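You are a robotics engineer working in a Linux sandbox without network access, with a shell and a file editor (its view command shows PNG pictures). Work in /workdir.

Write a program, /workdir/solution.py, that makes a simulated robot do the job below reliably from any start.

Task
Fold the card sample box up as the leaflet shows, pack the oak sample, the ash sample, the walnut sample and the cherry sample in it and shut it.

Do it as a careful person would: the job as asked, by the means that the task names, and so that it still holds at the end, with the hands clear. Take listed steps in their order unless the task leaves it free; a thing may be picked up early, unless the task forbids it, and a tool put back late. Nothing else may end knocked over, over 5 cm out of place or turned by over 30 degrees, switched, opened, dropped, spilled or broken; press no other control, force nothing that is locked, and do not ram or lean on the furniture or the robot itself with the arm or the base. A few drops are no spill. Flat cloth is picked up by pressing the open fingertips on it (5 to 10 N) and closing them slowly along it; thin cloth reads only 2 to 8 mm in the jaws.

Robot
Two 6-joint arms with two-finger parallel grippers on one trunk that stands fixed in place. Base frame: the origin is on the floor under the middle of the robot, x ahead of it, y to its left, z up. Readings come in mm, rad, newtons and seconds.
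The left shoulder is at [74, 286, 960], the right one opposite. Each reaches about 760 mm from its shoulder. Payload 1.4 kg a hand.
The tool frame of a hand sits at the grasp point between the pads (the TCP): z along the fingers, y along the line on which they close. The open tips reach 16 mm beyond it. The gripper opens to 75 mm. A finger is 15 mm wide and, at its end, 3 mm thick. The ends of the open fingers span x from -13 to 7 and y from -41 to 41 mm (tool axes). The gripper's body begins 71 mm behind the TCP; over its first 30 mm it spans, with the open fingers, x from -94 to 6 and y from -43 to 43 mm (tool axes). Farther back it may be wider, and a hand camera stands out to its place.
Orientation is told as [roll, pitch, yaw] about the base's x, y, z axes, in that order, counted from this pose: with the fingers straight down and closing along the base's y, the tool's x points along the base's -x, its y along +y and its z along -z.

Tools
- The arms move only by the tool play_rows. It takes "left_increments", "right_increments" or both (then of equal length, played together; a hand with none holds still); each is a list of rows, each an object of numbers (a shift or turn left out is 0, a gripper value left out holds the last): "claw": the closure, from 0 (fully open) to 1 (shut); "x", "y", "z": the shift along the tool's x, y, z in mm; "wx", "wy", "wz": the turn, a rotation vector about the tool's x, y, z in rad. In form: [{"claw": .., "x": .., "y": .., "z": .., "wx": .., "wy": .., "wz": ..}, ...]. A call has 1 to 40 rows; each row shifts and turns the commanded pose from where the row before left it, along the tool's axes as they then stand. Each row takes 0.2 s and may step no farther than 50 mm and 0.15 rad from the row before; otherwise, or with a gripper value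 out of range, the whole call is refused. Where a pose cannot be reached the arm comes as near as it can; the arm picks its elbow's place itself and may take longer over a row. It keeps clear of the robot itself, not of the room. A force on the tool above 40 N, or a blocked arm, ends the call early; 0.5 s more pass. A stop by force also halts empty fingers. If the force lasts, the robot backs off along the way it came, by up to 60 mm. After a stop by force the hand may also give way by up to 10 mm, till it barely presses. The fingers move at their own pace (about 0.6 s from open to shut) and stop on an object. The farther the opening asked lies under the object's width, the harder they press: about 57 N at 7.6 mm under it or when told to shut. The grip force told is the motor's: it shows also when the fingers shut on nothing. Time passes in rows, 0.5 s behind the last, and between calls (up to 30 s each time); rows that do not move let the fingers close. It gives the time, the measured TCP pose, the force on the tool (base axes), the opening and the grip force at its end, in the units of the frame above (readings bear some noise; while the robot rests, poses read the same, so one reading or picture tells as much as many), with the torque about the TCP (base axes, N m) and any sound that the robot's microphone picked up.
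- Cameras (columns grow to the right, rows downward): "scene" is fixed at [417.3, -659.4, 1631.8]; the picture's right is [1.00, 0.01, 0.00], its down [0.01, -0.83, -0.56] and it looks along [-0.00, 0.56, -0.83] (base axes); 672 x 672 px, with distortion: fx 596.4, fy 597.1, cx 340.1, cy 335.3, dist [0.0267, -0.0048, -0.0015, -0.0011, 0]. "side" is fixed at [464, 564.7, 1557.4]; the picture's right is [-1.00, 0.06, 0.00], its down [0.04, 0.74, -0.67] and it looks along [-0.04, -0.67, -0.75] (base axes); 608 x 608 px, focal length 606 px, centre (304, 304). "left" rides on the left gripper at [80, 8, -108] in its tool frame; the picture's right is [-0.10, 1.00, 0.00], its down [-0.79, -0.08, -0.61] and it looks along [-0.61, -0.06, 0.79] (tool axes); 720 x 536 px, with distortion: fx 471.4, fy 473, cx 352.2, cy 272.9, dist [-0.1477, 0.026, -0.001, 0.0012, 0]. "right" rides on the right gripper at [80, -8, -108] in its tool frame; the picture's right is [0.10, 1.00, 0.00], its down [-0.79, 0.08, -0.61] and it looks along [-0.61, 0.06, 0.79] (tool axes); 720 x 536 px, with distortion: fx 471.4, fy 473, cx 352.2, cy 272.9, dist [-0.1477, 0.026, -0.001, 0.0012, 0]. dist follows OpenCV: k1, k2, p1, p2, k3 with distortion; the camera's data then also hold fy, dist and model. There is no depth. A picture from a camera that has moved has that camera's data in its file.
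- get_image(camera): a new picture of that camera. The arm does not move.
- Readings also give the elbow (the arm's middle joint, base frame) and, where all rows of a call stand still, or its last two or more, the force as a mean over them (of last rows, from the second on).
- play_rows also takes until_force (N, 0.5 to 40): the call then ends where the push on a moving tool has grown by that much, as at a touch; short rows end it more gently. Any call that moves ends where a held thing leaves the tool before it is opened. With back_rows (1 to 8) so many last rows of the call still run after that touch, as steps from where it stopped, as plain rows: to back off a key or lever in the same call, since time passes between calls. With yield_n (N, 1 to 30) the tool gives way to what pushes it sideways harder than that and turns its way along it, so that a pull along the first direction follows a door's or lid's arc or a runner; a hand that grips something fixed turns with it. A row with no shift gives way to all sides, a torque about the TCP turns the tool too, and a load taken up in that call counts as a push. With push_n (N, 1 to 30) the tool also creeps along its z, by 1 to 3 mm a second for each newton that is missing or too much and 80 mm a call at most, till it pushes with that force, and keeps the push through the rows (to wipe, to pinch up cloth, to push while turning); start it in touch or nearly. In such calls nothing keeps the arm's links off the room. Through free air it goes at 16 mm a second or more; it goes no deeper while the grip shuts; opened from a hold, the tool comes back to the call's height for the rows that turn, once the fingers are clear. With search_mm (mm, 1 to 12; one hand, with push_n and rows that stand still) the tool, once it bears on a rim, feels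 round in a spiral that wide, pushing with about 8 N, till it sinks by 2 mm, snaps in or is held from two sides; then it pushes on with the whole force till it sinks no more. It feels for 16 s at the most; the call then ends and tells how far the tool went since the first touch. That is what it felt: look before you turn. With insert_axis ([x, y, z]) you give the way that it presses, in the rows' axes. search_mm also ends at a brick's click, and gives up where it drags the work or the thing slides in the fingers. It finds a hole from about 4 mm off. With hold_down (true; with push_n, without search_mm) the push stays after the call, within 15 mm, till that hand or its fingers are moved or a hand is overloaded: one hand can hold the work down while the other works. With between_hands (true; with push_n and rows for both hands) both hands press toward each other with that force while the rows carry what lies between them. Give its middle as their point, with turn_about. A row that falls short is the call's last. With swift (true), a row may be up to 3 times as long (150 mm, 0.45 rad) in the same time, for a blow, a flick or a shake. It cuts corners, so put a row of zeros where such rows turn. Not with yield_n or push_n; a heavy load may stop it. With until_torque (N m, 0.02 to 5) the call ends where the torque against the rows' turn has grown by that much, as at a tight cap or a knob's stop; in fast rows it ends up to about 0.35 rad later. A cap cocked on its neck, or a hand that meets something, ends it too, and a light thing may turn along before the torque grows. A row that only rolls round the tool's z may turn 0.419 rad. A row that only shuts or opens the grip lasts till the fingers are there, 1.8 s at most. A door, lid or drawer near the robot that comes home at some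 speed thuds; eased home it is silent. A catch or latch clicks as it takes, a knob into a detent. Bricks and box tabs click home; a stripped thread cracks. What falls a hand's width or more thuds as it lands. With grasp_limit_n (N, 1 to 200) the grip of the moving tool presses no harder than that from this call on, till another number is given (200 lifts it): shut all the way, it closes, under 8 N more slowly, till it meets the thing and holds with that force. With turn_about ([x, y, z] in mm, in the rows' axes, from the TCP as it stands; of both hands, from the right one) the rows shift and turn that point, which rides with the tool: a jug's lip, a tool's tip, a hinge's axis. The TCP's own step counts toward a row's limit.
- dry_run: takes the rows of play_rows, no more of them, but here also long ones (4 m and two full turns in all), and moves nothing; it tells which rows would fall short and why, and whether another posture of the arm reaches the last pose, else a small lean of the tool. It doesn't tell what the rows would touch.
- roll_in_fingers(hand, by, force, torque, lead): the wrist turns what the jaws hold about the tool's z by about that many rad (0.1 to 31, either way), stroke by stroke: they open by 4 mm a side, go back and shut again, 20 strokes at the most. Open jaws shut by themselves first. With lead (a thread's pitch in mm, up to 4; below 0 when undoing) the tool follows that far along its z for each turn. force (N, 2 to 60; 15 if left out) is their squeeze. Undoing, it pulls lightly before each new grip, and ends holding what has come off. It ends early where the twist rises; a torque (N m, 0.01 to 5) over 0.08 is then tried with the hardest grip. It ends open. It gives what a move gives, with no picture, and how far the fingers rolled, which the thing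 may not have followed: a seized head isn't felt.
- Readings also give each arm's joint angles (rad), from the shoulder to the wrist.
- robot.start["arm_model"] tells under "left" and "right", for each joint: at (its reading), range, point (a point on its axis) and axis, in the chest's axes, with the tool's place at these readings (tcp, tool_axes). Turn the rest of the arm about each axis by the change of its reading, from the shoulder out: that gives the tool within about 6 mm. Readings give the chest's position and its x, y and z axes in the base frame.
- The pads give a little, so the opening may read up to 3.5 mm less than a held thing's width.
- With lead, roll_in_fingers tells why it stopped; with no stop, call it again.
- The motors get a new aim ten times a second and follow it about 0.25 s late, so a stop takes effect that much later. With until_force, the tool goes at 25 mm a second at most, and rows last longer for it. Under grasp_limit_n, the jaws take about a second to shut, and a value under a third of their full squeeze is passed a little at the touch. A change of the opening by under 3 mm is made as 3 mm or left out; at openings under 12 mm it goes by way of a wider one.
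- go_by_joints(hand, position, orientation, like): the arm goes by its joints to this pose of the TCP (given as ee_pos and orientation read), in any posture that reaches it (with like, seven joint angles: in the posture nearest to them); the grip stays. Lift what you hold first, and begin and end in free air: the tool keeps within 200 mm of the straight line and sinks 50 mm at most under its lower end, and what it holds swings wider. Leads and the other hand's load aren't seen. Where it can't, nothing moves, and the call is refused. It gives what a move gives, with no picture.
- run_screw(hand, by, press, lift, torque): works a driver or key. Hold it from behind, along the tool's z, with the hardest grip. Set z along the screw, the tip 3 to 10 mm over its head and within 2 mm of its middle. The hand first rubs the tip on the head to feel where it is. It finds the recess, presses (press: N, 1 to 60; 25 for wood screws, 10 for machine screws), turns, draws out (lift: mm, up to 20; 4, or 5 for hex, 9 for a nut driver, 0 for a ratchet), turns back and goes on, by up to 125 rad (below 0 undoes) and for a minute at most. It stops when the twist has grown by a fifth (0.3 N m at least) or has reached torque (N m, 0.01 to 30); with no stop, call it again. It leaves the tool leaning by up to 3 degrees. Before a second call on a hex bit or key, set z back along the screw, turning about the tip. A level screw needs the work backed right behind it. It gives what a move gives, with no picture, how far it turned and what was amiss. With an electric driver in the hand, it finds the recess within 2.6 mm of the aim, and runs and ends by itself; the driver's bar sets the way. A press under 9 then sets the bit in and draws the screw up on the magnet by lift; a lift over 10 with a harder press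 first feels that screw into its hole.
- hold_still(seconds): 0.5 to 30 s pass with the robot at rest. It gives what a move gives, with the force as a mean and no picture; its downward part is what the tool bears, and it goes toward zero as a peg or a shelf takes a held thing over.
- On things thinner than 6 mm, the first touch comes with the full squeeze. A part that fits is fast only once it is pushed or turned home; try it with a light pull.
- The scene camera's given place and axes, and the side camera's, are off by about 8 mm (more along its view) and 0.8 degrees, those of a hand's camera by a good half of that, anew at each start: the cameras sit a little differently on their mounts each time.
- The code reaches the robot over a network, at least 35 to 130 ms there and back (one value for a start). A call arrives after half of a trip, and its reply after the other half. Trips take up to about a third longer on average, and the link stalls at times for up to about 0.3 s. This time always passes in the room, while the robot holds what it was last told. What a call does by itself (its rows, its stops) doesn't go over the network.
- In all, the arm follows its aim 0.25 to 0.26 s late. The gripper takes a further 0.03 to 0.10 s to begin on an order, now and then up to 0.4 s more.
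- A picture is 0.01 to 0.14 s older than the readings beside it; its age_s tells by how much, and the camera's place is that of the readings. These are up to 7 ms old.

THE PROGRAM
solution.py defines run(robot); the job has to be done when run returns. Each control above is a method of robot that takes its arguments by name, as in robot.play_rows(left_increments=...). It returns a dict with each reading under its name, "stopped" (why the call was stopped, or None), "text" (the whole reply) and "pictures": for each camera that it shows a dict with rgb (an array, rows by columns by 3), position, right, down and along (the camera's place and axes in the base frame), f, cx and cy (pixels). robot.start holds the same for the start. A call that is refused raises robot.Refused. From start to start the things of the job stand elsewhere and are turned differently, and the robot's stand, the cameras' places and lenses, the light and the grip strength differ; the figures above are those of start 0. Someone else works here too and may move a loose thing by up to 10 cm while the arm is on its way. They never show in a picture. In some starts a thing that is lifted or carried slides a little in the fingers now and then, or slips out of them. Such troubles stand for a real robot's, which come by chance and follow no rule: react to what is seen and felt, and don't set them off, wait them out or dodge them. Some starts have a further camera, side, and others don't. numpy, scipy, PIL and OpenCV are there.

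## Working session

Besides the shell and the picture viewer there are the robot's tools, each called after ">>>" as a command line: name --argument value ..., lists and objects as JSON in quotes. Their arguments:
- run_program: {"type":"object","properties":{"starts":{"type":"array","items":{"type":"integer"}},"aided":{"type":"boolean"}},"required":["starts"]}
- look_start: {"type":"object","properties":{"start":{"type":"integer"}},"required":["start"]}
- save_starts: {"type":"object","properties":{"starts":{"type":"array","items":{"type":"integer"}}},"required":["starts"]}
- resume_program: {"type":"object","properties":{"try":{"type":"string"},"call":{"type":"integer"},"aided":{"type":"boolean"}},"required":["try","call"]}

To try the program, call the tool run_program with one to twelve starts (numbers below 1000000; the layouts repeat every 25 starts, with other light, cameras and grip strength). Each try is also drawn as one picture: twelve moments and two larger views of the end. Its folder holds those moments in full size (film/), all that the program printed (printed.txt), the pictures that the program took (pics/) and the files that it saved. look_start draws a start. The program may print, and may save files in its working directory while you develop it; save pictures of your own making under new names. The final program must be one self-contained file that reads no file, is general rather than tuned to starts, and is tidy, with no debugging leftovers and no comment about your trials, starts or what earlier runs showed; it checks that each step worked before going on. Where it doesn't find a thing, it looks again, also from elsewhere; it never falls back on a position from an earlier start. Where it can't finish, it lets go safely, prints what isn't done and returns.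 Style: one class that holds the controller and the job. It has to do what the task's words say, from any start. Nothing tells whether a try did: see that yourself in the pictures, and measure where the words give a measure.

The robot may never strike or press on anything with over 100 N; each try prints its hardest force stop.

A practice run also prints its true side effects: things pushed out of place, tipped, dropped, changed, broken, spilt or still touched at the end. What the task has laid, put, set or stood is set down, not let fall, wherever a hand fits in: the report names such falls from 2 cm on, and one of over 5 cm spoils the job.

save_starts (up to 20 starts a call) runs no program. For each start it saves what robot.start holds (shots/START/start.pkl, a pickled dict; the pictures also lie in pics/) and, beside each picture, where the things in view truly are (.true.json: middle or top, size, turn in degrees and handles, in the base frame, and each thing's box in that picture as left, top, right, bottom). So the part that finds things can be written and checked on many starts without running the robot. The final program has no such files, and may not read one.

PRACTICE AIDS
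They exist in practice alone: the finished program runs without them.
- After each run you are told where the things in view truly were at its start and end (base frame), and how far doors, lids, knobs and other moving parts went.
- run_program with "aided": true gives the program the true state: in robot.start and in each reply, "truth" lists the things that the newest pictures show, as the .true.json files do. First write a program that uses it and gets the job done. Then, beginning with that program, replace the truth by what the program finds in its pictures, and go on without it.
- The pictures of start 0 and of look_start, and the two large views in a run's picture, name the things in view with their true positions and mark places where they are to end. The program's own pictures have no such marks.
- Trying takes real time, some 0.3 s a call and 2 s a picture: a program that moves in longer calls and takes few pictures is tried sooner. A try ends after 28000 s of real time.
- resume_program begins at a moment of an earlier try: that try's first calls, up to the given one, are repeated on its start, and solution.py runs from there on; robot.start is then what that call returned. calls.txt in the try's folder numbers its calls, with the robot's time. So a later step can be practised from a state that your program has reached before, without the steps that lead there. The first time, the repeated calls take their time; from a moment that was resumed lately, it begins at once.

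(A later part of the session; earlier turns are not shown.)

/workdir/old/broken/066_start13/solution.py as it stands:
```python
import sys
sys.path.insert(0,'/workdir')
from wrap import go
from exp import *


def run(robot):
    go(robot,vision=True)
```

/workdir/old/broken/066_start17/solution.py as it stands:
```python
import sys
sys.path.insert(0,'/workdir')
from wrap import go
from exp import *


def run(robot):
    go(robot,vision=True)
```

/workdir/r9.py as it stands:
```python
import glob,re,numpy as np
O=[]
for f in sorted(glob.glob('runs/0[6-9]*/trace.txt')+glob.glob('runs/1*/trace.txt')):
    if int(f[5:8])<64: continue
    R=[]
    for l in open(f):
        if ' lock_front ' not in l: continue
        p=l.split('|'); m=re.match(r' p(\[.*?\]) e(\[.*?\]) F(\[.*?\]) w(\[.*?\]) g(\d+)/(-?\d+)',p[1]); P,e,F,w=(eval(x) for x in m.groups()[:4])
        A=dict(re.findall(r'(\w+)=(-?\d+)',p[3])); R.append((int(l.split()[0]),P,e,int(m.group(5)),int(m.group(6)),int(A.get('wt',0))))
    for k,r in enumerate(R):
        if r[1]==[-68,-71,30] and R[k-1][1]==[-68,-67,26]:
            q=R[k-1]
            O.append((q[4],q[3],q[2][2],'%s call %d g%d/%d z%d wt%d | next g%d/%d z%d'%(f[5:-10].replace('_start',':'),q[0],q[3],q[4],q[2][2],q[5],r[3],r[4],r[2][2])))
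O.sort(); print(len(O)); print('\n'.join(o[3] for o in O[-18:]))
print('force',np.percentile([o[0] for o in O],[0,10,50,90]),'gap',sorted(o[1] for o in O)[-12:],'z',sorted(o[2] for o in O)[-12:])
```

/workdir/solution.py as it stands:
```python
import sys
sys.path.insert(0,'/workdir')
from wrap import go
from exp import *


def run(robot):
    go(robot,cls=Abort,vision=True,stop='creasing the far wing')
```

>>> run_program --starts '[719,216,229,522]' --aided true

```text
start 719: the program ran to its end; ended at 1556 s after 976 calls; force stops 1, the hardest at 40 N; side effects: none; picture: runs/101_start719/film.png
truly, at the start (base frame, mm): card sample box middle [355.0, -59.0, 741.0], turned -26.0 degrees; oak sample middle [487.0, -287.0, 748.0], turned -78.0 degrees; card sample box inside top [355.0, -57.0, 743.0], turned -26.0 degrees; ash sample middle [403.0, -425.0, 748.0], turned 176.0 degrees; walnut sample middle [336.0, 339.0, 748.0], turned -70.0 degrees; cherry sample middle [584.0, 232.0, 748.0], turned 18.0 degrees; card sample box left back ear middle [296.0, 82.0, 741.0], turned to 0.0 degrees (shut 90.0, open 0.0); card sample box left lid wing middle [349.0, 166.0, 741.0], turned to 0.0 degrees (shut 90.0, open 0.0); card sample box back wall middle [400.0, 31.0, 741.0], turned to -0.0 degrees (shut 90.0, open 0.0); card sample box left side middle [251.0, -7.0, 741.0], turned to 0.0 degrees (shut 90.0, open 0.0); card sample box lid middle [442.0, 117.0, 741.0], turned to 0.0 degrees (shut 90.0, open 0.0); card sample box wall top middle [298.0, -174.0, 741.0], turned to -0.0 degrees (shut 90.0, open 0.0); card sample box front wall middle [310.0, -149.0, 741.0], turned to -0.0 degrees (shut 90.0, open 0.0); card sample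 box inner wall middle [286.0, -198.0, 741.0], turned to 0.0 degrees (shut 90.0, open 0.0); card sample box left front ear middle [206.0, -99.0, 741.0], turned to -0.0 degrees (shut 90.0, open 0.0); card sample box right front ear middle [412.0, -202.0, 741.0], turned to -0.0 degrees (shut 90.0, open 0.0)
truly, at the end (base frame, mm): card sample box middle [392.0, -114.0, 742.0], turned 5.0 degrees; oak sample middle [494.0, -373.0, 748.0], turned -100.0 degrees; card sample box inside top [392.0, -113.0, 743.0], turned 5.0 degrees; ash sample middle [403.0, -425.0, 748.0], turned 176.0 degrees; walnut sample middle [336.0, 339.0, 748.0], turned -70.0 degrees; cherry sample middle [584.0, 232.0, 748.0], turned 18.0 degrees; card sample box inner wall middle [399.0, -201.0, 798.0], turned to 78.5 degrees (shut 90.0, open 0.0); card sample box wall top middle [401.0, -221.0, 783.0], turned to 19.6 degrees (shut 90.0, open 0.0); card sample box lid flap middle [369.0, 172.0, 741.0], turned to 0.0 degrees (shut 90.0, open 0.0); card sample box front wall middle [400.0, -205.0, 761.0], turned to 52.8 degrees (shut 90.0, open 0.0); card sample box left front ear middle [332.0, -192.0, 769.0], turned to 90.6 degrees (shut 90.0, open 0.0); card sample box right front ear middle [463.0, -183.0, 769.0], turned to 88.3 degrees (shut 90.0, open 0.0); card sample box lid middle [376.0, 81.0, 741.0], turned to 0.0 degrees (shut 90.0, open 0.0); card sample box left lid wing middle [272.0, 76.0, 747.0], turned to 16.8 degrees (shut 90.0, open 0.0); card sample box right lid wing middle [481.0, 93.0, 742.0], turned to 0.2 degrees (shut 90.0, open 0.0); card sample box left side middle [298.0, -122.0, 765.0], turned to 82.1 degrees (shut 90.0, open 0.0)
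truly, parts that move: card sample box left back ear turns from 90 (shut) to 0 (open) degrees: 0 at the start, -25.6 to 153.9 on the way, 80.5 at the end; card sample box left lid wing turns from 90 (shut) to 0 (open) degrees: 0 at the start, 0 to 42.1 on the way, 16.8 at the end; card sample box back wall turns from 90 (shut) to 0 (open) degrees: -0 at the start, -0.1 to 0.5 on the way, -0 at the end; card sample box left side turns from 90 (shut) to 0 (open) degrees: 0 at the start, 0 to 145.8 on the way, 82.1 at the end; card sample box lid turns from 90 (shut) to 0 (open) degrees: 0 at the start, 0 to 0.1 on the way, 0 at the end; card sample box wall top turns from 90 (shut) to 0 (open) degrees: -0 at the start, -20.2 to 80.9 on the way, 19.6 at the end; card sample box front wall turns from 90 (shut) to 0 (open) degrees: -0 at the start, -0.1 to 91.5 on the way, 52.8 at the end; card sample box inner wall turns from 90 (shut) to 0 (open) degrees: 0 at the start, 0 to 131 on the way, 78.5 at the end
rolling the inner wall in

start 216: the program ran to its end; ended at 1423 s after 890 calls; force stops 0; side effects: none; picture: runs/101_start216/film.png
truly, at the start (base frame, mm): card sample box middle [461.0, -120.0, 741.0], turned 138.0 degrees; oak sample middle [391.0, -466.0, 748.0], turned 53.0 degrees; card sample box inside top [460.0, -121.0, 743.0], turned 138.0 degrees; ash sample middle [557.0, -433.0, 748.0], turned -152.0 degrees; walnut sample middle [355.0, 116.0, 748.0], turned 178.0 degrees; cherry sample middle [472.0, 186.0, 748.0], turned -127.0 degrees; card sample box lid middle [329.0, -265.0, 741.0], turned to -0.0 degrees (shut 90.0, open 0.0); card sample box left lid wing middle [405.0, -338.0, 741.0], turned to 0.0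 degrees (shut 90.0, open 0.0); card sample box lid flap middle [267.0, -332.0, 741.0], turned to 0.0 degrees (shut 90.0, open 0.0); card sample box back wall middle [393.0, -194.0, 741.0], turned to -0.0 degrees (shut 90.0, open 0.0); card sample box right lid wing middle [249.0, -196.0, 741.0], turned to 0.0 degrees (shut 90.0, open 0.0); card sample box left back ear middle [479.0, -272.0, 741.0], turned to 0.0 degrees (shut 90.0, open 0.0); card sample box right side middle [375.0, -42.0, 741.0], turned to 0.0 degrees (shut 90.0, open 0.0); card sample box right back ear middle [308.0, -116.0, 741.0], turned to 0.0 degrees (shut 90.0, open 0.0); card sample box right front ear middle [444.0, 34.0, 741.0], turned to -0.0 degrees (shut 90.0, open 0.0); card sample box left side middle [546.0, -198.0, 741.0], turned to 0.0 degrees (shut 90.0, open 0.0)
truly, at the end (base frame, mm): card sample box middle [394.0, 113.0, 742.0], turned 174.0 degrees; oak sample middle [391.0, -466.0, 748.0], turned 53.0 degrees; card sample box inside top [394.0, 112.0, 743.0], turned 174.0 degrees; ash sample middle [557.0, -433.0, 748.0], turned -152.0 degrees; cherry sample middle [419.0, 389.0, 748.0], turned -75.0 degrees; card sample box wall top middle [402.0, 186.0, 790.0], turned to 89.8 degrees (shut 90.0, open 0.0); card sample box lid flap middle [363.0, -172.0, 741.0], turned to 0.0 degrees (shut 90.0, open 0.0); card sample box front wall middle [402.0, 190.0, 766.0], turned to 89.4 degrees (shut 90.0, open 0.0); card sample box right front ear middle [339.0, 193.0, 766.0], turned to 89.6 degrees (shut 90.0, open 0.0); card sample box inner wall middle [401.0, 183.0, 766.0], turned to 89.3 degrees (shut 90.0, open 0.0); card sample box lid middle [373.0, -82.0, 741.0],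 turned to 0.0 degrees (shut 90.0, open 0.0); card sample box left front ear middle [464.0, 180.0, 766.0], turned to 89.6 degrees (shut 90.0, open 0.0); card sample box right lid wing middle [268.0, -74.0, 747.0], turned to 16.2 degrees (shut 90.0, open 0.0); card sample box left lid wing middle [477.0, -96.0, 742.0], turned to 0.0 degrees (shut 90.0, open 0.0); card sample box right side middle [302.0, 123.0, 766.0], turned to 89.4 degrees (shut 90.0, open 0.0); card sample box left side middle [485.0, 103.0, 766.0], turned to 89.4 degrees (shut 90.0, open 0.0)
truly, parts that move: card sample box lid turns from 90 (shut) to 0 (open) degrees: -0 at the start, -0 to -0 on the way, 0 at the end; card sample box left lid wing turns from 90 (shut) to 0 (open) degrees: 0 at the start, 0 to 0 on the way, 0 at the end; card sample box lid flap turns from 90 (shut) to 0 (open) degrees: 0 at the start, 0 to 0.1 on the way, 0 at the end; card sample box back wall turns from 90 (shut) to 0 (open) degrees: -0 at the start, -0.1 to 1.4 on the way, -0 at the end; card sample box right lid wing turns from 90 (shut) to 0 (open) degrees: 0 at the start, 0 to 42.3 on the way, 16.2 at the end; card sample box left back ear turns from 90 (shut) to 0 (open) degrees: 0 at the start, -18.7 to 155.6 on the way, 82.2 at the end; card sample box right side turns from 90 (shut) to 0 (open) degrees: 0 at the start, 0 to 150.6 on the way, 89.4 at the end; card sample box right back ear turns from 90 (shut) to 0 (open) degrees: 0 at the start, -41.3 to 157.8 on the way, 79.8 at the end
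looking for the samples

start 229: the program ran to its end; ended at 1267 s after 752 calls; force stops 0; side effects: none; picture: runs/101_start229/film.png
truly, at the start (base frame, mm): card sample box middle [487.0, 102.0, 741.0], turned 168.0 degrees; oak sample middle [598.0, -271.0, 748.0], turned 45.0 degrees; card sample box inside top [486.0, 100.0, 743.0], turned 168.0 degrees; ash sample middle [300.0, -210.0, 748.0], turned 28.0 degrees; walnut sample middle [392.0, 334.0, 748.0], turned 158.0 degrees; cherry sample middle [515.0, 566.0, 748.0], turned -171.0 degrees; card sample box right lid wing middle [342.0, -71.0, 741.0], turned to 0.0 degrees (shut 90.0, open 0.0); card sample box right back ear middle [353.0, 28.0, 741.0], turned to 0.0 degrees (shut 90.0, open 0.0); card sample box right front ear middle [395.0, 226.0, 741.0], turned to -0.0 degrees (shut 90.0, open 0.0); card sample box lid middle [445.0, -90.0, 741.0], turned to 0.0 degrees (shut 90.0, open 0.0); card sample box right side middle [373.0, 126.0, 741.0], turned to 0.0 degrees (shut 90.0, open 0.0); card sample box back wall middle [465.0, 3.0, 741.0], turned to -0.0 degrees (shut 90.0, open 0.0); card sample box lid flap middle [426.0, -179.0, 741.0], turned to 0.0 degrees (shut 90.0, open 0.0); card sample box front wall middle [508.0, 200.0, 741.0], turned to -0.0 degrees (shut 90.0, open 0.0); card sample box wall top middle [514.0, 227.0, 741.0], turned to -0.0 degrees (shut 90.0, open 0.0); card sample box inner wall middle [519.0, 253.0, 741.0], turned to 0.0 degrees (shut 90.0, open 0.0)
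truly, at the end (base frame, mm): card sample box middle [398.0, 117.0, 742.0], turned 173.0 degrees; oak sample middle [598.0, -271.0, 748.0], turned 45.0 degrees; card sample box inside top [398.0, 115.0, 743.0], turned 173.0 degrees; ash sample middle [420.0, -390.0, 748.0], turned -15.0 degrees; walnut sample middle [418.0, 389.0, 748.0], turned -166.0 degrees; cherry sample middle [515.0, 566.0, 748.0], turned -171.0 degrees; card sample box wall top middle [406.0, 190.0, 790.0], turned to 88.3 degrees (shut 90.0, open 0.0); card sample box lid flap middle [365.0, -168.0, 741.0], turned to 0.0 degrees (shut 90.0, open 0.0); card sample box front wall middle [407.0, 193.0, 766.0], turned to 89.4 degrees (shut 90.0, open 0.0); card sample box right front ear middle [344.0, 197.0, 766.0], turned to 89.6 degrees (shut 90.0, open 0.0); card sample box inner wall middle [406.0, 186.0, 766.0], turned to 90.9 degrees (shut 90.0, open 0.0); card sample box left front ear middle [468.0, 183.0, 766.0], turned to 89.6 degrees (shut 90.0, open 0.0); card sample box lid middle [375.0, -78.0, 742.0], turned to -0.0 degrees (shut 90.0, open 0.0); card sample box right lid wing middle [271.0, -69.0, 747.0], turned to 16.2 degrees (shut 90.0, open 0.0); card sample box left lid wing middle [479.0, -93.0, 742.0], turned to 0.0 degrees (shut 90.0, open 0.0); card sample box right side middle [307.0, 128.0, 766.0], turned to 89.2 degrees (shut 90.0, open 0.0)
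truly, parts that move: card sample box right lid wing turns from 90 (shut) to 0 (open) degrees: 0 at the start, 0 to 41.9 on the way, 16.2 at the end; card sample box right back ear turns from 90 (shut) to 0 (open) degrees: 0 at the start, -14.4 to 155.2 on the way, 78.5 at the end; card sample box right front ear turns from 90 (shut) to 0 (open) degrees: -0 at the start, -14.4 to 160.5 on the way, 89.6 at the end; card sample box lid turns from 90 (shut) to 0 (open) degrees: 0 at the start, 0 to 0 on the way, -0 at the end; card sample box right side turns from 90 (shut) to 0 (open) degrees: 0 at the start, 0 to 141.6 on the way, 89.2 at the end; card sample box back wall turns from 90 (shut) to 0 (open) degrees: -0 at the start, -0 to 1.2 on the way, 0 at the end; card sample box lid flap turns from 90 (shut) to 0 (open) degrees: 0 at the start, 0 to 0.1 on the way, 0 at the end; card sample box front wall turns from 90 (shut) to 0 (open) degrees: -0 at the start, -0.1 to 90.9 on the way, 89.4 at the end
looking for the samples

start 522: the program ran to its end; ended at 1343 s after 819 calls; force stops 0; side effects: none; picture: runs/101_start522/film.png
truly, at the start (base frame, mm): card sample box middle [378.0, 69.0, 741.0], turned 11.0 degrees; oak sample middle [288.0, -363.0, 748.0], turned -58.0 degrees; card sample box inside top [378.0, 70.0, 743.0], turned 11.0 degrees; ash sample middle [508.0, -248.0, 748.0], turned -108.0 degrees; walnut sample middle [304.0, 491.0, 748.0], turned -126.0 degrees; cherry sample middle [536.0, 406.0, 748.0], turned -101.0 degrees; card sample box lid flap middle [321.0, 350.0, 741.0], turned to 0.0 degrees (shut 90.0, open 0.0); card sample box lid middle [339.0, 261.0, 741.0], turned to 0.0 degrees (shut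 90.0, open 0.0); card sample box right lid wing middle [442.0, 285.0, 741.0], turned to 0.0 degrees (shut 90.0, open 0.0); card sample box left lid wing middle [235.0, 243.0, 741.0], turned to 0.0 degrees (shut 90.0, open 0.0); card sample box inner wall middle [409.0, -83.0, 741.0], turned to 0.0 degrees (shut 90.0, open 0.0)
truly, at the end (base frame, mm): card sample box middle [385.0, -101.0, 742.0], turned 4.0 degrees; oak sample middle [288.0, -363.0, 748.0], turned -58.0 degrees; card sample box inside top [385.0, -99.0, 743.0], turned 4.0 degrees; ash sample middle [420.0, -388.0, 748.0], turned -104.0 degrees; walnut sample middle [304.0, 491.0, 748.0], turned -126.0 degrees; cherry sample middle [536.0, 406.0, 748.0], turned -101.0 degrees; card sample box wall top middle [391.0, -174.0, 790.0], turned to 89.5 degrees (shut 90.0, open 0.0); card sample box lid flap middle [363.0, 185.0, 742.0], turned to 0.1 degrees (shut 90.0, open 0.0); card sample box front wall middle [391.0, -178.0, 766.0], turned to 89.4 degrees (shut 90.0, open 0.0); card sample box inner wall middle [391.0, -171.0, 766.0], turned to 89.6 degrees (shut 90.0, open 0.0); card sample box left front ear middle [328.0, -179.0, 766.0], turned to 89.6 degrees (shut 90.0, open 0.0); card sample box lid middle [370.0, 95.0, 741.0], turned to -0.0 degrees (shut 90.0, open 0.0); card sample box right front ear middle [453.0, -170.0, 766.0], turned to 89.6 degrees (shut 90.0, open 0.0); card sample box left lid wing middle [266.0, 90.0, 747.0], turned to 16.1 degrees (shut 90.0, open 0.0); card sample box right lid wing middle [475.0, 106.0, 742.0], turned to 0.2 degrees (shut 90.0, open 0.0); card sample box back wall middle [378.0, -1.0, 742.0], turned to 0.0 degrees (shut 90.0, open 0.0)
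truly, parts that move: card sample box lid flap turns from 90 (shut) to 0 (open) degrees: 0 at the start, 0 to 0.1 on the way, 0.1 at the end; card sample box lid turns from 90 (shut) to 0 (open) degrees: 0 at the start, -0.1 to 0 on the way, -0 at the end; card sample box right lid wing turns from 90 (shut) to 0 (open) degrees: 0 at the start, 0 to 0.2 on the way, 0.2 at the end; card sample box left lid wing turns from 90 (shut) to 0 (open) degrees: 0 at the start, 0 to 42 on the way, 16.1 at the end; card sample box inner wall turns from 90 (shut) to 0 (open) degrees: 0 at the start, 0 to 128.3 on the way, 89.6 at the end; card sample box back wall turns from 90 (shut) to 0 (open) degrees: -0 at the start, -0 to 2.5 on the way, 0 at the end; card sample box left back ear turns from 90 (shut) to 0 (open) degrees: 0 at the start, -38.7 to 160.3 on the way, 84.8 at the end; card sample box right back ear turns from 90 (shut) to 0 (open) degrees: 0 at the start, -17.1 to 155.3 on the way, 81.2 at the end
looking for the samples
```

```bash
cd /workdir; cp final_095.py solution.py; for s in 719 216 229 522; do echo == $s; grep -v "^ *$" runs/101_start$s/printed.txt | grep -i -n "stopp\|not done\|roll\|lock" | cut -c1-200 | tail -14; done; grep ' lock_front ' runs/101_start719/trace.txt | grep -n "p\[-68, -67, 26\]" | cut -c1-260
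```

```text
== 719
1:rolling the inner wall in
== 216
== 229
== 522
```

```bash
cd /workdir; ls runs/101_start719; for s in 719 216 229 522; do echo == $s; grep -i "stopp\|not done\|roll" runs/101_start$s/log.txt | cut -c1-220 | tail -24; done; python3 r9.py | tail -14
```

```text
calls.txt
ck_0090.pkl
ck_0119.pkl
ck_0177.pkl
ck_0227.pkl
ck_0257.pkl
ck_0279.pkl
ck_0301.pkl
ck_0345.pkl
ck_0386.pkl
ck_0420.pkl
ck_0460.pkl
ck_0499.pkl
ck_0536.pkl
ck_0579.pkl
ck_0606.pkl
ck_0636.pkl
ck_0682.pkl
film
film.png
final_used.py
log.txt
look_01.pkl
look_02.pkl
look_03.pkl
look_04.pkl
look_05.pkl
look_06.pkl
look_07.pkl
look_08.pkl
look_09.pkl
look_10.pkl
look_11.pkl
look_12.pkl
look_13.pkl
look_14.pkl
look_15.pkl
look_16.pkl
look_17.pkl
look_18.pkl
look_19.pkl
look_20.pkl
look_21.pkl
look_22.pkl
pics
printed.txt
sightings.pkl
solution.py
steps.txt
trace.txt
== 719
   STOP 706 stopped in row 1 (right hand): the held thing left the tool; the commanded pose is now the measured one [] clock: 1175.6/left_ee_pos: [382.0, -58.5, 759.1]/left_orientation: [-0.538, -0.112, 0.044]/left_ft_fo
   STOP 710 stopped in row 3 (right hand): the held thing left the tool; the commanded pose is now the measured one [] clock: 1180.2/left_ee_pos: [381.9, -60.1, 758.9]/left_orientation: [-0.544, -0.117, 0.047]/left_ft_fo
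   STOP 714 stopped in row 3 (right hand): the held thing left the tool; the commanded pose is now the measured one [] clock: 1184.7/left_ee_pos: [383.2, -60.8, 759.3]/left_orientation: [-0.55, -0.121, 0.05]/left_ft_forc
   STOP 718 stopped in row 4 (right hand): the held thing left the tool; the commanded pose is now the measured one [] clock: 1189.3/left_ee_pos: [382.3, -62.3, 759.6]/left_orientation: [-0.557, -0.12, 0.05]/left_ft_forc
   STOP 722 stopped in row 4 (right hand): the held thing left the tool; the commanded pose is now the measured one [] clock: 1193.9/left_ee_pos: [381.0, -62.3, 759.6]/left_orientation: [-0.555, -0.117, 0.049]/left_ft_fo
   STOP 726 stopped in row 4 (right hand): the held thing left the tool; the commanded pose is now the measured one [] clock: 1198.4/left_ee_pos: [381.0, -62.9, 759.0]/left_orientation: [-0.558, -0.12, 0.051]/left_ft_for
   STOP 727 stopped (right hand): the held thing left the tool; the commanded pose is now the measured one [] clock: 1199.3/left_ee_pos: [380.3, -61.9, 758.2]/left_orientation: [-0.552, -0.12, 0.049]/left_ft_force: [-1.0
Stopped while rolling the inner wall in: forced abort
Stopped while rolling the inner wall in: the inner wall has caught on the ears and spreads the jaws
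   STOP 844 stopped in row 2 (right hand): the force on the tool passed its limit at 40 N (the readings are from after the stop); the commanded pose is now the measured one [] clock: 1363.2/left_ee_pos: [374.5, -48.2, 75
Stopped while rolling the inner wall in: stopped in row 2 (right hand): the force on the tool passed its limit at 40 N (the readings are from after the stop); the commanded pose is now the measured one
Stopped while rolling the inner wall in: the inner wall has caught on the ears and spreads the jaws
Stopped while rolling the inner wall in: the inner wall has caught on the ears and spreads the jaws
Not finished: gave up while rolling the inner wall in (5 tries did not do it); this and the later steps are not done.
== 216
   STOP 754 stopped in row 1 (left hand): the held thing left the tool; the commanded pose is now the measured one [] clock: 1229.8/left_ee_pos: [328.9, 186.9, 789.2]/left_orientation: [-0.168, 0.047, -0.098]/left_ft_for
Stopped while rolling the inner wall in: forced abort
Stopped while rolling the inner wall in: the inner wall has caught on the ears and spreads the jaws
== 229
   STOP 231 stopped in row 3 (left hand): the held thing left the tool; the commanded pose is now the measured one [] clock: 430.7/left_ee_pos: [315.9, 152.0, 776.1]/left_orientation: [-0.695, 0.068, -1.545]/left_ft_forc
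   STOP 718 stopped in row 1 (left hand): the held thing left the tool; the commanded pose is now the measured one [] clock: 1223.4/left_ee_pos: [336.7, 190.6, 794.6]/left_orientation: [-0.178, 0.037, -0.016]/left_ft_for
   STOP 719 stopped (left hand): the held thing left the tool; the commanded pose is now the measured one [] clock: 1224.2/left_ee_pos: [336.5, 191.0, 794.6]/left_orientation: [-0.178, 0.038, -0.014]/left_ft_force: [0.2,
== 522
   STOP 695 stopped in row 1 (right hand): the held thing left the tool; the commanded pose is now the measured one [] clock: 1156.2/left_ee_pos: [367.7, -55.4, 766.5]/left_orientation: [-0.581, -0.136, 0.072]/left_ft_fo
   STOP 699 stopped in row 4 (right hand): the held thing left the tool; the commanded pose is now the measured one [] clock: 1160.7/left_ee_pos: [367.6, -55.9, 766.2]/left_orientation: [-0.581, -0.138, 0.073]/left_ft_fo
Stopped while rolling the inner wall in: forced abort
Stopped while rolling the inner wall in: the inner wall has caught on the ears and spreads the jaws
068:18 call 695 g26/2 z8 wt12 | next g17/14 z5
082:535 call 704 g26/2 z8 wt17 | next g17/13 z4
081:518 call 717 g26/2 z9 wt16 | next g17/11 z6
066:11 call 866 g28/2 z7 wt16 | next g18/12 z2
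100:229 call 789 g25/3 z6 wt15 | next g17/12 z2
067:15 call 726 g26/3 z6 wt14 | next g17/14 z2
067:17 call 644 g26/3 z7 wt14 | next g18/11 z3
076:216 call 802 g26/3 z8 wt19 | next g18/12 z4
101:719 call 742 g26/3 z9 wt13 | next g17/16 z6
100:522 call 737 g29/19 z23 wt-3 | next g19/21 z24
100:229 call 838 g31/21 z22 wt-4 | next g19/15 z24
100:719 call 820 g30/22 z21 wt-3 | next g26/53 z18
100:216 call 826 g32/33 z22 wt-7 | next g31/46 z17
force [0.  1.  2.  2.3] gap [26, 26, 26, 27, 27, 28, 28, 28, 29, 30, 31, 32] z [8, 8, 9, 9, 9, 10, 11, 14, 21, 22, 22, 23]
```

```bash
cd /workdir; cat runs/101_start719/steps.txt | tail -8 | cut -c1-200; awk '$1>=728 && $1<=900' runs/101_start719/trace.txt | grep -v "  *look \| get_image" | awk -F'|' '{print $1"|"$2"|"$4}' | sed 's/ w\[[^]]*\]//; s/, /,/g' | cut -c1-190 | awk '{ if ($0 ~ /p\[-68/ || $0 !~ /lock_front/) print }' | head -120
```

```text
420 folding the far back ear in 692s
460 folding the near back ear in 745s
499 folding the far front ear in 805s
536 folding the near front ear in 866s
579 creasing the inner wall 938s
606 setting the far side upright 983s
636 setting the near side upright 1033s
682 raising the front wall 1102s
728 lock_front | p[-68,-59,32] e[-14,17,5] F[1,-5,-10] g26/2 | box [-9,10,-2]  fw=90 wt=8 iw=127 fs=86 ffe=90 fbe=79 ns=86 nfe=90 nbe=81
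729 lock_front | p[-68,-59,32] e[-12,15,4] F[0,0,0] g26/2 | box [-9,10,-2]  fw=90 wt=8 iw=127 fs=86 ffe=90 fbe=79 ns=86 nfe=90 nbe=81
730 lock_front | p[-68,-59,32] e[-12,13,1] F[1,-5,-8] g26/2 | box [-9,10,-2]  fw=90 wt=11 iw=129 fs=86 ffe=90 fbe=79 ns=86 nfe=90 nbe=81
731 lock_front | p[-68,-62,31] e[-12,12,1] F[2,-6,-6] g26/3 | box [-9,10,-2]  fw=90 wt=13 iw=129 fs=86 ffe=90 fbe=79 ns=86 nfe=90 nbe=81
732 lock_front | p[-68,-64,30] e[-11,10,1] F[3,-7,-4] g26/4 | box [-8,10,-2]  fw=90 wt=14 iw=129 fs=86 ffe=90 fbe=79 ns=86 nfe=90 nbe=81
733 lock_front | p[-68,-67,30] e[-10,9,3] F[4,-6,-3] g26/3 | box [-8,9,-1]  fw=90 wt=14 iw=129 fs=86 ffe=90 fbe=79 ns=86 nfe=90 nbe=81
734 lock_front | p[-68,-67,29] e[-9,8,4] F[5,-6,-1] g26/3 | box [-7,9,-1]  fw=90 wt=14 iw=130 fs=86 ffe=90 fbe=79 ns=86 nfe=90 nbe=81
735 lock_front | p[-68,-67,29] e[-8,7,5] F[4,-6,-2] g26/3 | box [-7,9,-1]  fw=90 wt=14 iw=130 fs=86 ffe=90 fbe=79 ns=86 nfe=90 nbe=81
736 lock_front | p[-68,-67,28] e[-7,7,6] F[4,-6,-3] g26/3 | box [-7,9,-1]  fw=90 wt=14 iw=130 fs=87 ffe=90 fbe=79 ns=87 nfe=90 nbe=81
737 lock_front | p[-68,-67,27] e[-7,6,7] F[4,-6,-3] g26/3 | box [-7,9,-1]  fw=90 wt=14 iw=130 fs=87 ffe=90 fbe=79 ns=87 nfe=90 nbe=81
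738 lock_front | p[-68,-67,27] e[-7,6,8] F[4,-5,-4] g26/3 | box [-7,9,-1]  fw=90 wt=14 iw=131 fs=87 ffe=90 fbe=79 ns=87 nfe=90 nbe=81
739 lock_front | p[-68,-67,26] e[-6,6,9] F[3,-5,-4] g26/2 | box [-7,9,-1]  fw=90 wt=13 iw=131 fs=87 ffe=90 fbe=79 ns=87 nfe=90 nbe=81
740 lock_front | p[-68,-67,26] e[-5,6,9] F[3,-6,-6] g26/3 | box [-7,9,-1]  fw=90 wt=13 iw=131 fs=87 ffe=90 fbe=79 ns=87 nfe=90 nbe=81
741 lock_front | p[-68,-67,26] e[-5,6,9] F[2,-6,-7] g26/2 | box [-7,9,-1]  fw=90 wt=13 iw=131 fs=87 ffe=90 fbe=79 ns=87 nfe=90 nbe=81
742 lock_front | p[-68,-67,26] e[-6,6,9] F[1,-5,-8] g26/3 | box [-7,9,-1]  fw=90 wt=13 iw=131 fs=87 ffe=90 fbe=79 ns=87 nfe=90 nbe=81
743 lock_front | p[-68,-71,30] e[-5,10,6] F[1,-2,0] g17/16 | box [-7,8,0]  fw=90 wt=20 iw=131 fs=87 ffe=90 fbe=79 ns=87 nfe=90 nbe=81
744 lock_front | p[-68,-74,30] e[-5,10,6] F[1,-3,-1] g10/53 | box [-7,8,0]  fw=91 wt=42 iw=127 fs=88 ffe=90 fbe=79 ns=88 nfe=90 nbe=81
763 lock_front | p[-68,-89,97] e[-1,1,1] F[1,1,-1] g47/0 | box [-1,-1,0]  fw=53 wt=40 iw=74 fs=84 fbe=79 ns=84 nfe=86 nbe=81
764 lock_front | p[-68,-89,57] e[-1,0,0] F[0,1,-1] g47/0 | box [-1,-1,0]  fw=53 wt=40 iw=74 fs=84 fbe=79 ns=84 nfe=86 nbe=81
765 lock_front | p[-68,-80,58] e[-1,1,-3] F[0,2,-2] g44/0 | box [-1,-1,0]  fw=54 wt=40 iw=74 fs=84 fbe=79 ns=84 nfe=88 nbe=81
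766 lock_front | p[-68,-71,59] e[-1,0,-2] F[0,1,-2] g44/0 | box [-1,-1,0]  fw=53 wt=40 iw=74 fs=83 fbe=79 ns=84 nfe=88 nbe=81
767 lock_front | p[-68,-65,59] e[-1,-2,-2] F[0,2,-3] g41/0 | box [-1,-1,0]  fw=55 wt=40 iw=74 fs=83 fbe=79 ns=84 nfe=90 nbe=81
768 lock_front | p[-68,-59,59] e[0,-2,-2] F[0,2,-3] g41/1 | box [-1,-1,0]  fw=61 wt=39 iw=73 fs=83 ffe=94 fbe=79 ns=84 nfe=93 nbe=81
769 lock_front | p[-68,-47,57] e[-1,-6,-2] F[0,4,-5] g44/1 | box [-1,-1,0]  fw=67 wt=39 iw=73 fs=84 ffe=102 fbe=79 ns=84 nfe=102 nbe=81
770 lock_front | p[-68,-44,53] e[-1,-5,0] F[0,3,-6] g44/3 | box [-1,-1,0]  fw=72 wt=39 iw=73 fs=86 ffe=109 fbe=79 ns=86 nfe=109 nbe=81
771 lock_front | p[-68,-44,49] e[-1,-3,2] F[1,3,-6] g42/3 | box [-1,-1,0]  fw=78 wt=38 iw=73 fs=88 ffe=114 fbe=79 ns=88 nfe=115 nbe=81
772 lock_front | p[-68,-44,45] e[-1,-1,3] F[1,3,-7] g40/5 | box [-1,-1,0]  fw=82 wt=37 iw=75 fs=92 ffe=120 fbe=79 ns=92 nfe=120 nbe=81
773 lock_front | p[-68,-45,41] e[-2,0,6] F[1,4,-12] g39/11 | box [-1,-1,0]  fw=84 wt=32 iw=80 fs=92 ffe=120 fbe=79 ns=92 nfe=120 nbe=81
774 lock_front | p[-68,-46,38] e[-2,1,9] F[1,5,-17] g38/14 | box [-1,-1,0]  fw=85 wt=24 iw=88 fs=92 ffe=120 fbe=79 ns=92 nfe=120 nbe=81
775 lock_front | p[-68,-48,36] e[-2,3,10] F[1,3,-19] g36/25 | box [-1,-1,0]  fw=87 wt=12 iw=100 fs=92 ffe=120 fbe=79 ns=92 nfe=120 nbe=81
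776 lock_front | p[-68,-49,34] e[-2,4,12] F[0,2,-20] g36/24 | box [-1,-1,0]  fw=87 wt=11 iw=100 fs=92 ffe=120 fbe=79 ns=92 nfe=120 nbe=81
777 lock_front | p[-68,-50,33] e[-2,5,13] F[0,0,-20] g34/26 | box [-1,-1,0]  fw=90 wt=-10 iw=119 fs=92 ffe=120 fbe=79 ns=92 nfe=120 nbe=81
778 lock_front | p[-68,-51,31] e[-2,6,14] F[1,-1,-20] g34/25 | box [-1,-1,0]  fw=90 wt=-10 iw=118 fs=92 ffe=119 fbe=79 ns=92 nfe=119 nbe=81
779 lock_front | p[-68,-54,31] e[-2,7,15] F[0,-1,-19] g33/47 | box [-1,-1,0]  fw=91 wt=-20 iw=127 fs=92 ffe=119 fbe=79 ns=92 nfe=119 nbe=81
780 lock_front | p[-68,-58,30] e[-2,7,15] F[0,-2,-17] g33/47 | box [-1,-1,0]  fw=91 wt=-18 iw=125 fs=92 ffe=119 fbe=79 ns=92 nfe=119 nbe=81
781 lock_front | p[-68,-61,30] e[-2,8,15] F[-1,-2,-17] g33/47 | box [-1,-1,0]  fw=91 wt=-15 iw=123 fs=92 ffe=119 fbe=79 ns=92 nfe=119 nbe=81
782 lock_front | p[-68,-64,30] e[-2,8,15] F[-1,-2,-15] g33/47 | box [-1,-1,0]  fw=91 wt=-13 iw=121 fs=92 ffe=119 fbe=79 ns=92 nfe=119 nbe=81
783 lock_front | p[-68,-67,30] e[-2,8,15] F[-1,-2,-14] g33/47 | box [-1,-1,0]  fw=91 wt=-11 iw=120 fs=92 ffe=119 fbe=79 ns=92 nfe=119 nbe=81
784 lock_front | p[-68,-67,29] e[-1,7,17] F[-2,-2,-13] g32/31 | box [-1,-1,0]  fw=92 wt=-9 iw=118 fs=92 ffe=119 fbe=79 ns=92 nfe=119 nbe=81
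785 lock_front | p[-68,-67,29] e[-1,7,18] F[-2,-2,-13] g32/31 | box [-1,-1,0]  fw=92 wt=-8 iw=117 fs=92 ffe=119 fbe=79 ns=92 nfe=118 nbe=81
786 lock_front | p[-68,-67,28] e[-1,7,19] F[-3,-2,-13] g32/31 | box [-1,-1,0]  fw=92 wt=-7 iw=116 fs=92 ffe=118 fbe=79 ns=92 nfe=118 nbe=81
787 lock_front | p[-68,-67,27] e[-1,6,20] F[-4,-2,-13] g32/30 | box [-1,-1,0]  fw=92 wt=-7 iw=116 fs=92 ffe=118 fbe=79 ns=92 nfe=118 nbe=81
788 lock_front | p[-68,-67,27] e[-1,7,21] F[-5,-2,-14] g32/28 | box [-1,-1,0]  fw=92 wt=-6 iw=116 fs=92 ffe=118 fbe=79 ns=92 nfe=118 nbe=81
789 lock_front | p[-68,-67,26] e[-1,6,22] F[-4,-2,-12] g31/26 | box [-1,-1,0]  fw=92 wt=-6 iw=115 fs=92 ffe=118 fbe=79 ns=92 nfe=118 nbe=81
790 lock_front | p[-68,-67,26] e[-1,7,22] F[-6,-3,-15] g31/25 | box [-1,-1,0]  fw=92 wt=-6 iw=115 fs=92 ffe=118 fbe=79 ns=92 nfe=118 nbe=81
791 lock_front | p[-68,-67,26] e[-1,7,22] F[-6,-3,-15] g31/25 | box [-1,-1,0]  fw=92 wt=-6 iw=115 fs=92 ffe=118 fbe=79 ns=92 nfe=118 nbe=81
792 lock_front | p[-68,-67,26] e[0,7,22] F[-6,-3,-15] g31/24 | box [-1,-1,0]  fw=92 wt=-6 iw=115 fs=92 ffe=118 fbe=79 ns=92 nfe=117 nbe=81
793 lock_front | p[-68,-67,26] e[-1,7,22] F[-6,-3,-15] g31/24 | box [-1,-1,0]  fw=91 wt=-6 iw=115 fs=92 ffe=117 fbe=79 ns=92 nfe=117 nbe=81
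794 lock_front | p[-68,-67,26] e[-3,5,25] F[0,0,-2] g27/5 | box [-2,0,-1]  fw=91 iw=110 fs=92 ffe=117 fbe=79 ns=86 nfe=96 nbe=81
808 lock_front | p[-68,-101,105] e[0,-1,0] F[0,1,-2] g45/0 | box [-2,-2,0]  fw=53 wt=5 iw=78 fs=83 fbe=79 ns=82 nfe=88 nbe=81
809 lock_front | p[-68,-101,65] e[-1,0,-1] F[0,1,-1] g45/0 | box [-2,-2,0]  fw=53 wt=5 iw=78 fs=83 fbe=79 ns=82 nfe=88 nbe=81
810 lock_front | p[-68,-95,67] e[-3,2,-2] F[0,1,0] g45/0 | box [-2,-2,0]  fw=53 wt=5 iw=78 fs=83 fbe=79 ns=82 nfe=88 nbe=81
811 lock_front | p[-68,-90,68] e[-2,1,-1] F[1,1,-1] g45/0 | box [-2,-2,0]  fw=56 wt=5 iw=78 fs=83 fbe=79 ns=82 nfe=88 nbe=81
812 lock_front | p[-68,-80,69] e[1,1,1] F[0,1,-1] g42/0 | box [-2,-2,0]  fw=61 wt=6 iw=79 fs=83 fbe=79 ns=82 nfe=88 nbe=81
813 lock_front | p[-68,-70,68] e[1,-2,-1] F[0,2,-2] g42/0 | box [-2,-2,0]  fw=64 wt=8 iw=83 fs=83 fbe=79 ns=82 nfe=88 nbe=81
814 lock_front | p[-68,-62,65] e[1,-2,-2] F[0,2,-2] g42/0 | box [-2,-2,0]  fw=69 wt=10 iw=87 fs=83 ffe=91 fbe=79 ns=82 nfe=88 nbe=81
815 lock_front | p[-68,-53,61] e[0,-3,-3] F[0,2,-4] g42/0 | box [-2,-2,0]  fw=70 wt=13 iw=92 fs=83 ffe=91 fbe=79 ns=82 nfe=88 nbe=81
816 lock_front | p[-68,-46,57] e[-1,-5,-3] F[0,3,-7] g42/0 | box [-2,-2,0]  fw=75 wt=14 iw=94 fs=83 ffe=91 fbe=79 ns=83 nfe=94 nbe=81
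817 lock_front | p[-68,-46,54] e[-1,-4,-1] F[0,2,-5] g40/3 | box [-2,-2,0]  fw=78 wt=14 iw=95 fs=84 ffe=94 fbe=79 ns=84 nfe=96 nbe=81
818 lock_front | p[-68,-46,51] e[-1,-3,1] F[0,3,-6] g40/3 | box [-2,-2,0]  fw=79 wt=14 iw=96 fs=84 ffe=96 fbe=79 ns=84 nfe=98 nbe=81
819 lock_front | p[-68,-46,49] e[-1,-2,1] F[1,2,-6] g37/3 | box [-2,-2,0]  fw=83 wt=13 iw=98 fs=85 ffe=98 fbe=79 ns=86 nfe=101 nbe=81
820 lock_front | p[-68,-46,46] e[-1,-1,2] F[1,2,-6] g37/2 | box [-2,-2,0]  fw=85 wt=13 iw=99 fs=86 ffe=100 fbe=79 ns=87 nfe=103 nbe=81
821 lock_front | p[-68,-47,44] e[0,-2,0] F[1,2,-5] g34/0 | box [-2,-2,0]  fw=85 wt=18 iw=102 fs=87 ffe=94 fbe=79 ns=87 nfe=94 nbe=81
822 lock_front | p[-68,-47,41] e[0,-2,-1] F[1,2,-5] g34/1 | box [-2,-2,0]  fw=84 wt=19 iw=106 fs=87 ffe=90 fbe=79 ns=87 nfe=89 nbe=81
823 lock_front | p[-68,-49,39] e[0,-1,-1] F[0,1,-5] g30/0 | box [-2,-2,0]  fw=86 wt=21 iw=111 fs=87 ffe=89 fbe=79 ns=87 nfe=89 nbe=81
824 lock_front | p[-68,-50,37] e[1,0,-2] F[0,1,-4] g30/1 | box [-2,-2,0]  fw=86 wt=22 iw=112 fs=87 ffe=89 fbe=79 ns=87 nfe=89 nbe=81
825 lock_front | p[-68,-52,35] e[1,-1,-1] F[0,0,-2] g25/1 | box [-2,-1,0]  fw=88 wt=24 iw=117 fs=87 ffe=89 fbe=79 ns=87 nfe=89 nbe=81
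826 lock_front | p[-68,-53,33] e[1,0,-1] F[0,0,-1] g25/1 | box [-2,-1,0]  fw=88 wt=25 iw=117 fs=87 ffe=89 fbe=79 ns=87 nfe=89 nbe=81
827 lock_front | p[-68,-56,32] e[0,1,-1] F[0,0,0] g26/2 | box [-2,-1,0]  fw=88 wt=25 iw=117 fs=87 ffe=89 fbe=79 ns=87 nfe=89 nbe=81
828 lock_front | p[-68,-59,31] e[0,1,0] F[0,1,0] g26/2 | box [-2,-1,0]  fw=89 wt=25 iw=117 fs=86 ffe=90 fbe=79 ns=86 nfe=90 nbe=81
829 lock_front | p[-68,-62,31] e[0,2,1] F[0,1,2] g26/2 | box [-2,-1,0]  fw=90 wt=25 iw=117 fs=86 ffe=90 fbe=79 ns=86 nfe=90 nbe=81
830 lock_front | p[-68,-64,30] e[0,2,1] F[0,2,0] g26/2 | box [-2,-1,0]  fw=90 wt=25 iw=117 fs=86 ffe=90 fbe=79 ns=86 nfe=90 nbe=81
831 lock_front | p[-68,-67,30] e[0,2,2] F[0,2,2] g26/2 | box [-2,-1,0]  fw=90 wt=25 iw=117 fs=86 ffe=90 fbe=79 ns=86 nfe=90 nbe=81
832 lock_front | p[-68,-67,29] e[0,2,3] F[0,2,1] g26/2 | box [-2,-1,0]  fw=90 wt=25 iw=117 fs=86 ffe=91 fbe=79 ns=86 nfe=91 nbe=81
833 lock_front | p[-68,-67,29] e[1,2,3] F[0,2,1] g26/2 | box [-2,-1,0]  fw=90 wt=25 iw=117 fs=86 ffe=91 fbe=79 ns=86 nfe=91 nbe=81
834 lock_front | p[-68,-67,28] e[1,2,4] F[0,2,0] g26/2 | box [-2,-1,0]  fw=90 wt=25 iw=117 fs=86 ffe=91 fbe=79 ns=86 nfe=91 nbe=81
835 lock_front | p[-68,-67,27] e[1,1,4] F[0,2,-1] g26/2 | box [-2,-1,0]  fw=90 wt=26 iw=118 fs=86 ffe=91 fbe=79 ns=86 nfe=91 nbe=81
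836 lock_front | p[-68,-67,27] e[1,0,4] F[-1,2,-3] g26/2 | box [-2,-1,0]  fw=90 wt=27 iw=118 fs=86 ffe=90 fbe=79 ns=86 nfe=90 nbe=81
837 lock_front | p[-68,-67,26] e[0,1,5] F[0,2,-3] g26/2 | box [-2,-1,0]  fw=90 wt=28 iw=117 fs=86 ffe=90 fbe=79 ns=86 nfe=90 nbe=81
838 lock_front | p[-68,-67,26] e[-1,1,5] F[-1,1,-7] g26/2 | box [-2,-1,0]  fw=90 wt=28 iw=116 fs=86 ffe=90 fbe=79 ns=86 nfe=90 nbe=81
839 lock_front | p[-68,-67,26] e[-1,1,6] F[-2,0,-8] g26/1 | box [-2,-1,0]  fw=90 wt=28 iw=116 fs=86 ffe=90 fbe=79 ns=86 nfe=90 nbe=81
840 lock_front | p[-68,-67,26] e[0,0,6] F[-3,0,-9] g26/1 | box [-2,-1,0]  fw=90 wt=28 iw=116 fs=86 ffe=90 fbe=79 ns=86 nfe=90 nbe=81
841 lock_front | p[-68,-71,30] e[1,0,2] F[0,-1,0] g17/7 | box [-2,-1,0]  fw=90 wt=34 iw=124 fs=87 ffe=90 fbe=79 ns=87 nfe=90 nbe=81
842 lock_front | p[-68,-74,30] e[1,-1,2] F[0,-1,0] g9/28 | box [-2,-1,0]  fw=91 wt=53 iw=124 fs=87 ffe=90 fbe=79 ns=87 nfe=90 nbe=81
857 slide | p[0,-40,73] e[1,2,0] F[0,0,-4] g0/40 | box [-1,-1,0]  fw=53 wt=21 iw=78 fs=83 ffe=89 fbe=79 ns=82 nfe=89 nbe=80
858 slide | p[0,-40,73] e[1,1,0] F[0,0,-5] g0/40 | box [-1,0,0]  fw=53 wt=21 iw=78 fs=83 ffe=89 ns=82 nfe=89 nbe=80
859 slide | p[0,-40,11] e[0,1,1] F[0,0,-4] g0/40 | box [-1,0,0]  fw=53 wt=21 iw=78 fs=83 ffe=89 ns=82 nfe=89 nbe=80
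860 slide | p[0,-40,3] e[-3,0,0] F[0,0,-7] g0/40 | box [-1,0,0]  fw=53 wt=21 iw=78 fs=83 ffe=89 ns=82 nfe=89 nbe=80
861 slide | p[0,-40,3] e[-3,0,0] F[1,0,-14] g0/40 | box [-1,0,0]  fw=53 wt=21 iw=78 fs=83 ffe=89 ns=82 nfe=89 nbe=80
862 slide | p[-3,-40,3] e[0,1,0] F[-5,-2,-13] g0/40 | box [-1,0,0]  fw=53 wt=21 iw=78 fs=83 ffe=89 ns=82 nfe=89 nbe=80
863 slide | p[-6,-40,3] e[3,1,0] F[-5,-2,-13] g0/40 | box [-1,0,0]  fw=53 wt=21 iw=78 fs=83 ffe=89 ns=82 nfe=89 nbe=80
864 slide | p[-9,-41,3] e[6,2,0] F[-5,-2,-13] g0/40 | box [-1,0,0]  fw=53 wt=21 iw=78 fs=83 ffe=89 ns=82 nfe=89 nbe=80
865 slide | p[-12,-42,3] e[2,0,0] F[-5,-2,-11] g0/40 | box [-3,-2,-2]  fw=53 wt=21 iw=78 fs=83 ffe=89 ns=82 nfe=89 nbe=80
866 slide | p[-15,-43,3] e[1,0,0] F[-5,-2,-12] g0/40 | box [-5,-3,-4]  fw=52 wt=21 iw=78 fs=83 ffe=89 ns=82 nfe=89 nbe=80
867 slide | p[-17,-44,3] e[-1,0,0] F[-5,-2,-12] g0/40 | box [-6,-5,-5]  fw=52 wt=21 iw=78 fs=83 ffe=89 ns=82 nfe=89 nbe=80
868 slide | p[-20,-44,3] e[-2,-1,0] F[-5,-1,-10] g0/40 | box [-8,-5,-7]  fw=52 wt=21 iw=78 fs=83 ffe=89 ns=82 nfe=89 nbe=80
869 slide | p[-20,-44,3] e[-3,-1,0] F[-4,-1,-10] g0/40 | box [-9,-6,-7]  fw=52 wt=21 iw=78 fs=83 ffe=89 ns=82 nfe=89 nbe=80
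870 slide | p[-20,-44,3] e[-3,-1,0] F[-4,-1,-10] g0/40 | box [-9,-6,-7]  fw=52 wt=21 iw=78 fs=83 ffe=89 ns=82 nfe=89 nbe=80
871 slide | p[-20,-44,3] e[-3,-1,0] F[-4,-1,-9] g0/41 | box [-9,-6,-7]  fw=52 wt=21 iw=78 fs=83 ffe=89 ns=82 nfe=89 nbe=80
872 slide | p[-20,-44,3] e[-3,-1,0] F[-4,-1,-9] g0/40 | box [-9,-6,-7]  fw=52 wt=21 iw=78 fs=83 ffe=89 ns=82 nfe=89 nbe=80
873 slide | p[-20,-44,3] e[-3,0,0] F[-3,-1,-9] g0/40 | box [-9,-6,-7]  fw=52 wt=21 iw=78 fs=83 ffe=89 ns=82 nfe=89 nbe=80
874 slide | p[-20,-44,73] e[-1,0,-2] F[0,0,4] g0/40 | box [-9,-6,-7]  fw=52 wt=21 iw=78 fs=83 ffe=89 ns=82 nfe=89 nbe=80
875 slide | p[-3,-40,73] e[-1,0,-2] F[0,0,4] g0/40 | box [2,0,2]  fw=52 wt=21 iw=78 fs=83 ffe=89 fbe=79 ns=82 nfe=89 nbe=80
876 slide | p[-3,-40,73] e[-1,0,-2] F[0,0,4] g0/40 | box [2,0,2]  fw=52 wt=21 iw=78 fs=83 ffe=89 fbe=79 ns=82 nfe=89 nbe=80
877 slide | p[-15,-175,180] e[0,0,1] F[0,0,-1] g0/40 | box [2,1,2]  fw=52 wt=21 iw=78 ffe=89 ns=82 nfe=89 Nw=17
878 slide | p[-15,-175,180] e[0,0,2] F[0,0,-1] g75/0 | box [2,1,2]  fw=52 wt=21 iw=78 ffe=89 ns=82 nfe=89 Nw=17
886 lock_front | p[-68,-92,102] e[-2,1,0] F[1,1,-1] g46/0 | box [-1,-1,0]  fw=52 wt=21 iw=78 fs=83 fbe=79 ns=82 nfe=89 nbe=80
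887 lock_front | p[-68,-92,62] e[-2,1,0] F[0,0,0] g46/0 | box [-1,-1,0]  fw=52 wt=21 iw=78 fs=83 fbe=79 ns=82 nfe=89 nbe=80
888 lock_front | p[-68,-82,63] e[-3,1,-3] F[0,1,-1] g46/0 | box [-1,-1,0]  fw=57 wt=21 iw=79 fs=83 fbe=79 ns=82 nfe=89 nbe=80
889 lock_front | p[-68,-73,64] e[-1,0,-1] F[0,2,-2] g43/0 | box [-1,-1,0]  fw=58 wt=22 iw=80 fs=83 fbe=79 ns=82 nfe=89 nbe=80
890 lock_front | p[-68,-63,63] e[0,-1,-2] F[0,1,-2] g43/0 | box [-1,-1,0]  fw=61 wt=23 iw=82 fs=83 fbe=79 ns=82 nfe=89 nbe=80
891 lock_front | p[-68,-54,60] e[0,-3,-3] F[0,2,-3] g43/1 | box [-1,-1,0]  fw=66 wt=24 iw=85 fs=83 fbe=79 ns=82 nfe=92 nbe=80
892 lock_front | p[-68,-46,56] e[-1,-6,-2] F[0,3,-5] g43/2 | box [-1,-1,0]  fw=71 wt=24 iw=85 fs=83 ffe=92 fbe=79 ns=83 nfe=100 nbe=80
893 lock_front | p[-68,-45,54] e[-1,-4,-1] F[0,3,-5] g41/3 | box [-1,-1,0]  fw=75 wt=24 iw=86 fs=84 ffe=95 fbe=79 ns=85 nfe=103 nbe=80
894 lock_front | p[-68,-45,52] e[-1,-3,1] F[1,3,-6] g41/3 | box [-1,-1,0]  fw=77 wt=24 iw=86 fs=84 ffe=97 fbe=79 ns=85 nfe=106 nbe=80
895 lock_front | p[-68,-45,50] e[-1,-2,1] F[1,3,-5] g39/3 | box [-1,-1,0]  fw=81 wt=23 iw=87 fs=86 ffe=101 fbe=79 ns=87 nfe=110 nbe=80
896 lock_front | p[-68,-45,48] e[-1,-1,2] F[1,3,-6] g39/3 | box [-1,-1,0]  fw=83 wt=23 iw=87 fs=86 ffe=103 fbe=79 ns=88 nfe=112 nbe=80
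897 lock_front | p[-68,-45,45] e[-1,0,2] F[1,3,-6] g36/5 | box [-1,-1,0]  fw=86 wt=23 iw=90 fs=88 ffe=105 fbe=79 ns=91 nfe=114 nbe=80
898 lock_front | p[-68,-46,43] e[-1,0,2] F[1,3,-7] g36/2 | box [-1,-1,0]  fw=87 wt=23 iw=91 fs=86 ffe=98 fbe=79 ns=92 nfe=114 nbe=80
899 lock_front | p[-68,-47,41] e[-1,1,3] F[1,3,-9] g35/10 | box [-1,-1,0]  fw=88 wt=18 iw=96 fs=83 ffe=91 fbe=79 ns=92 nfe=114 nbe=80
```

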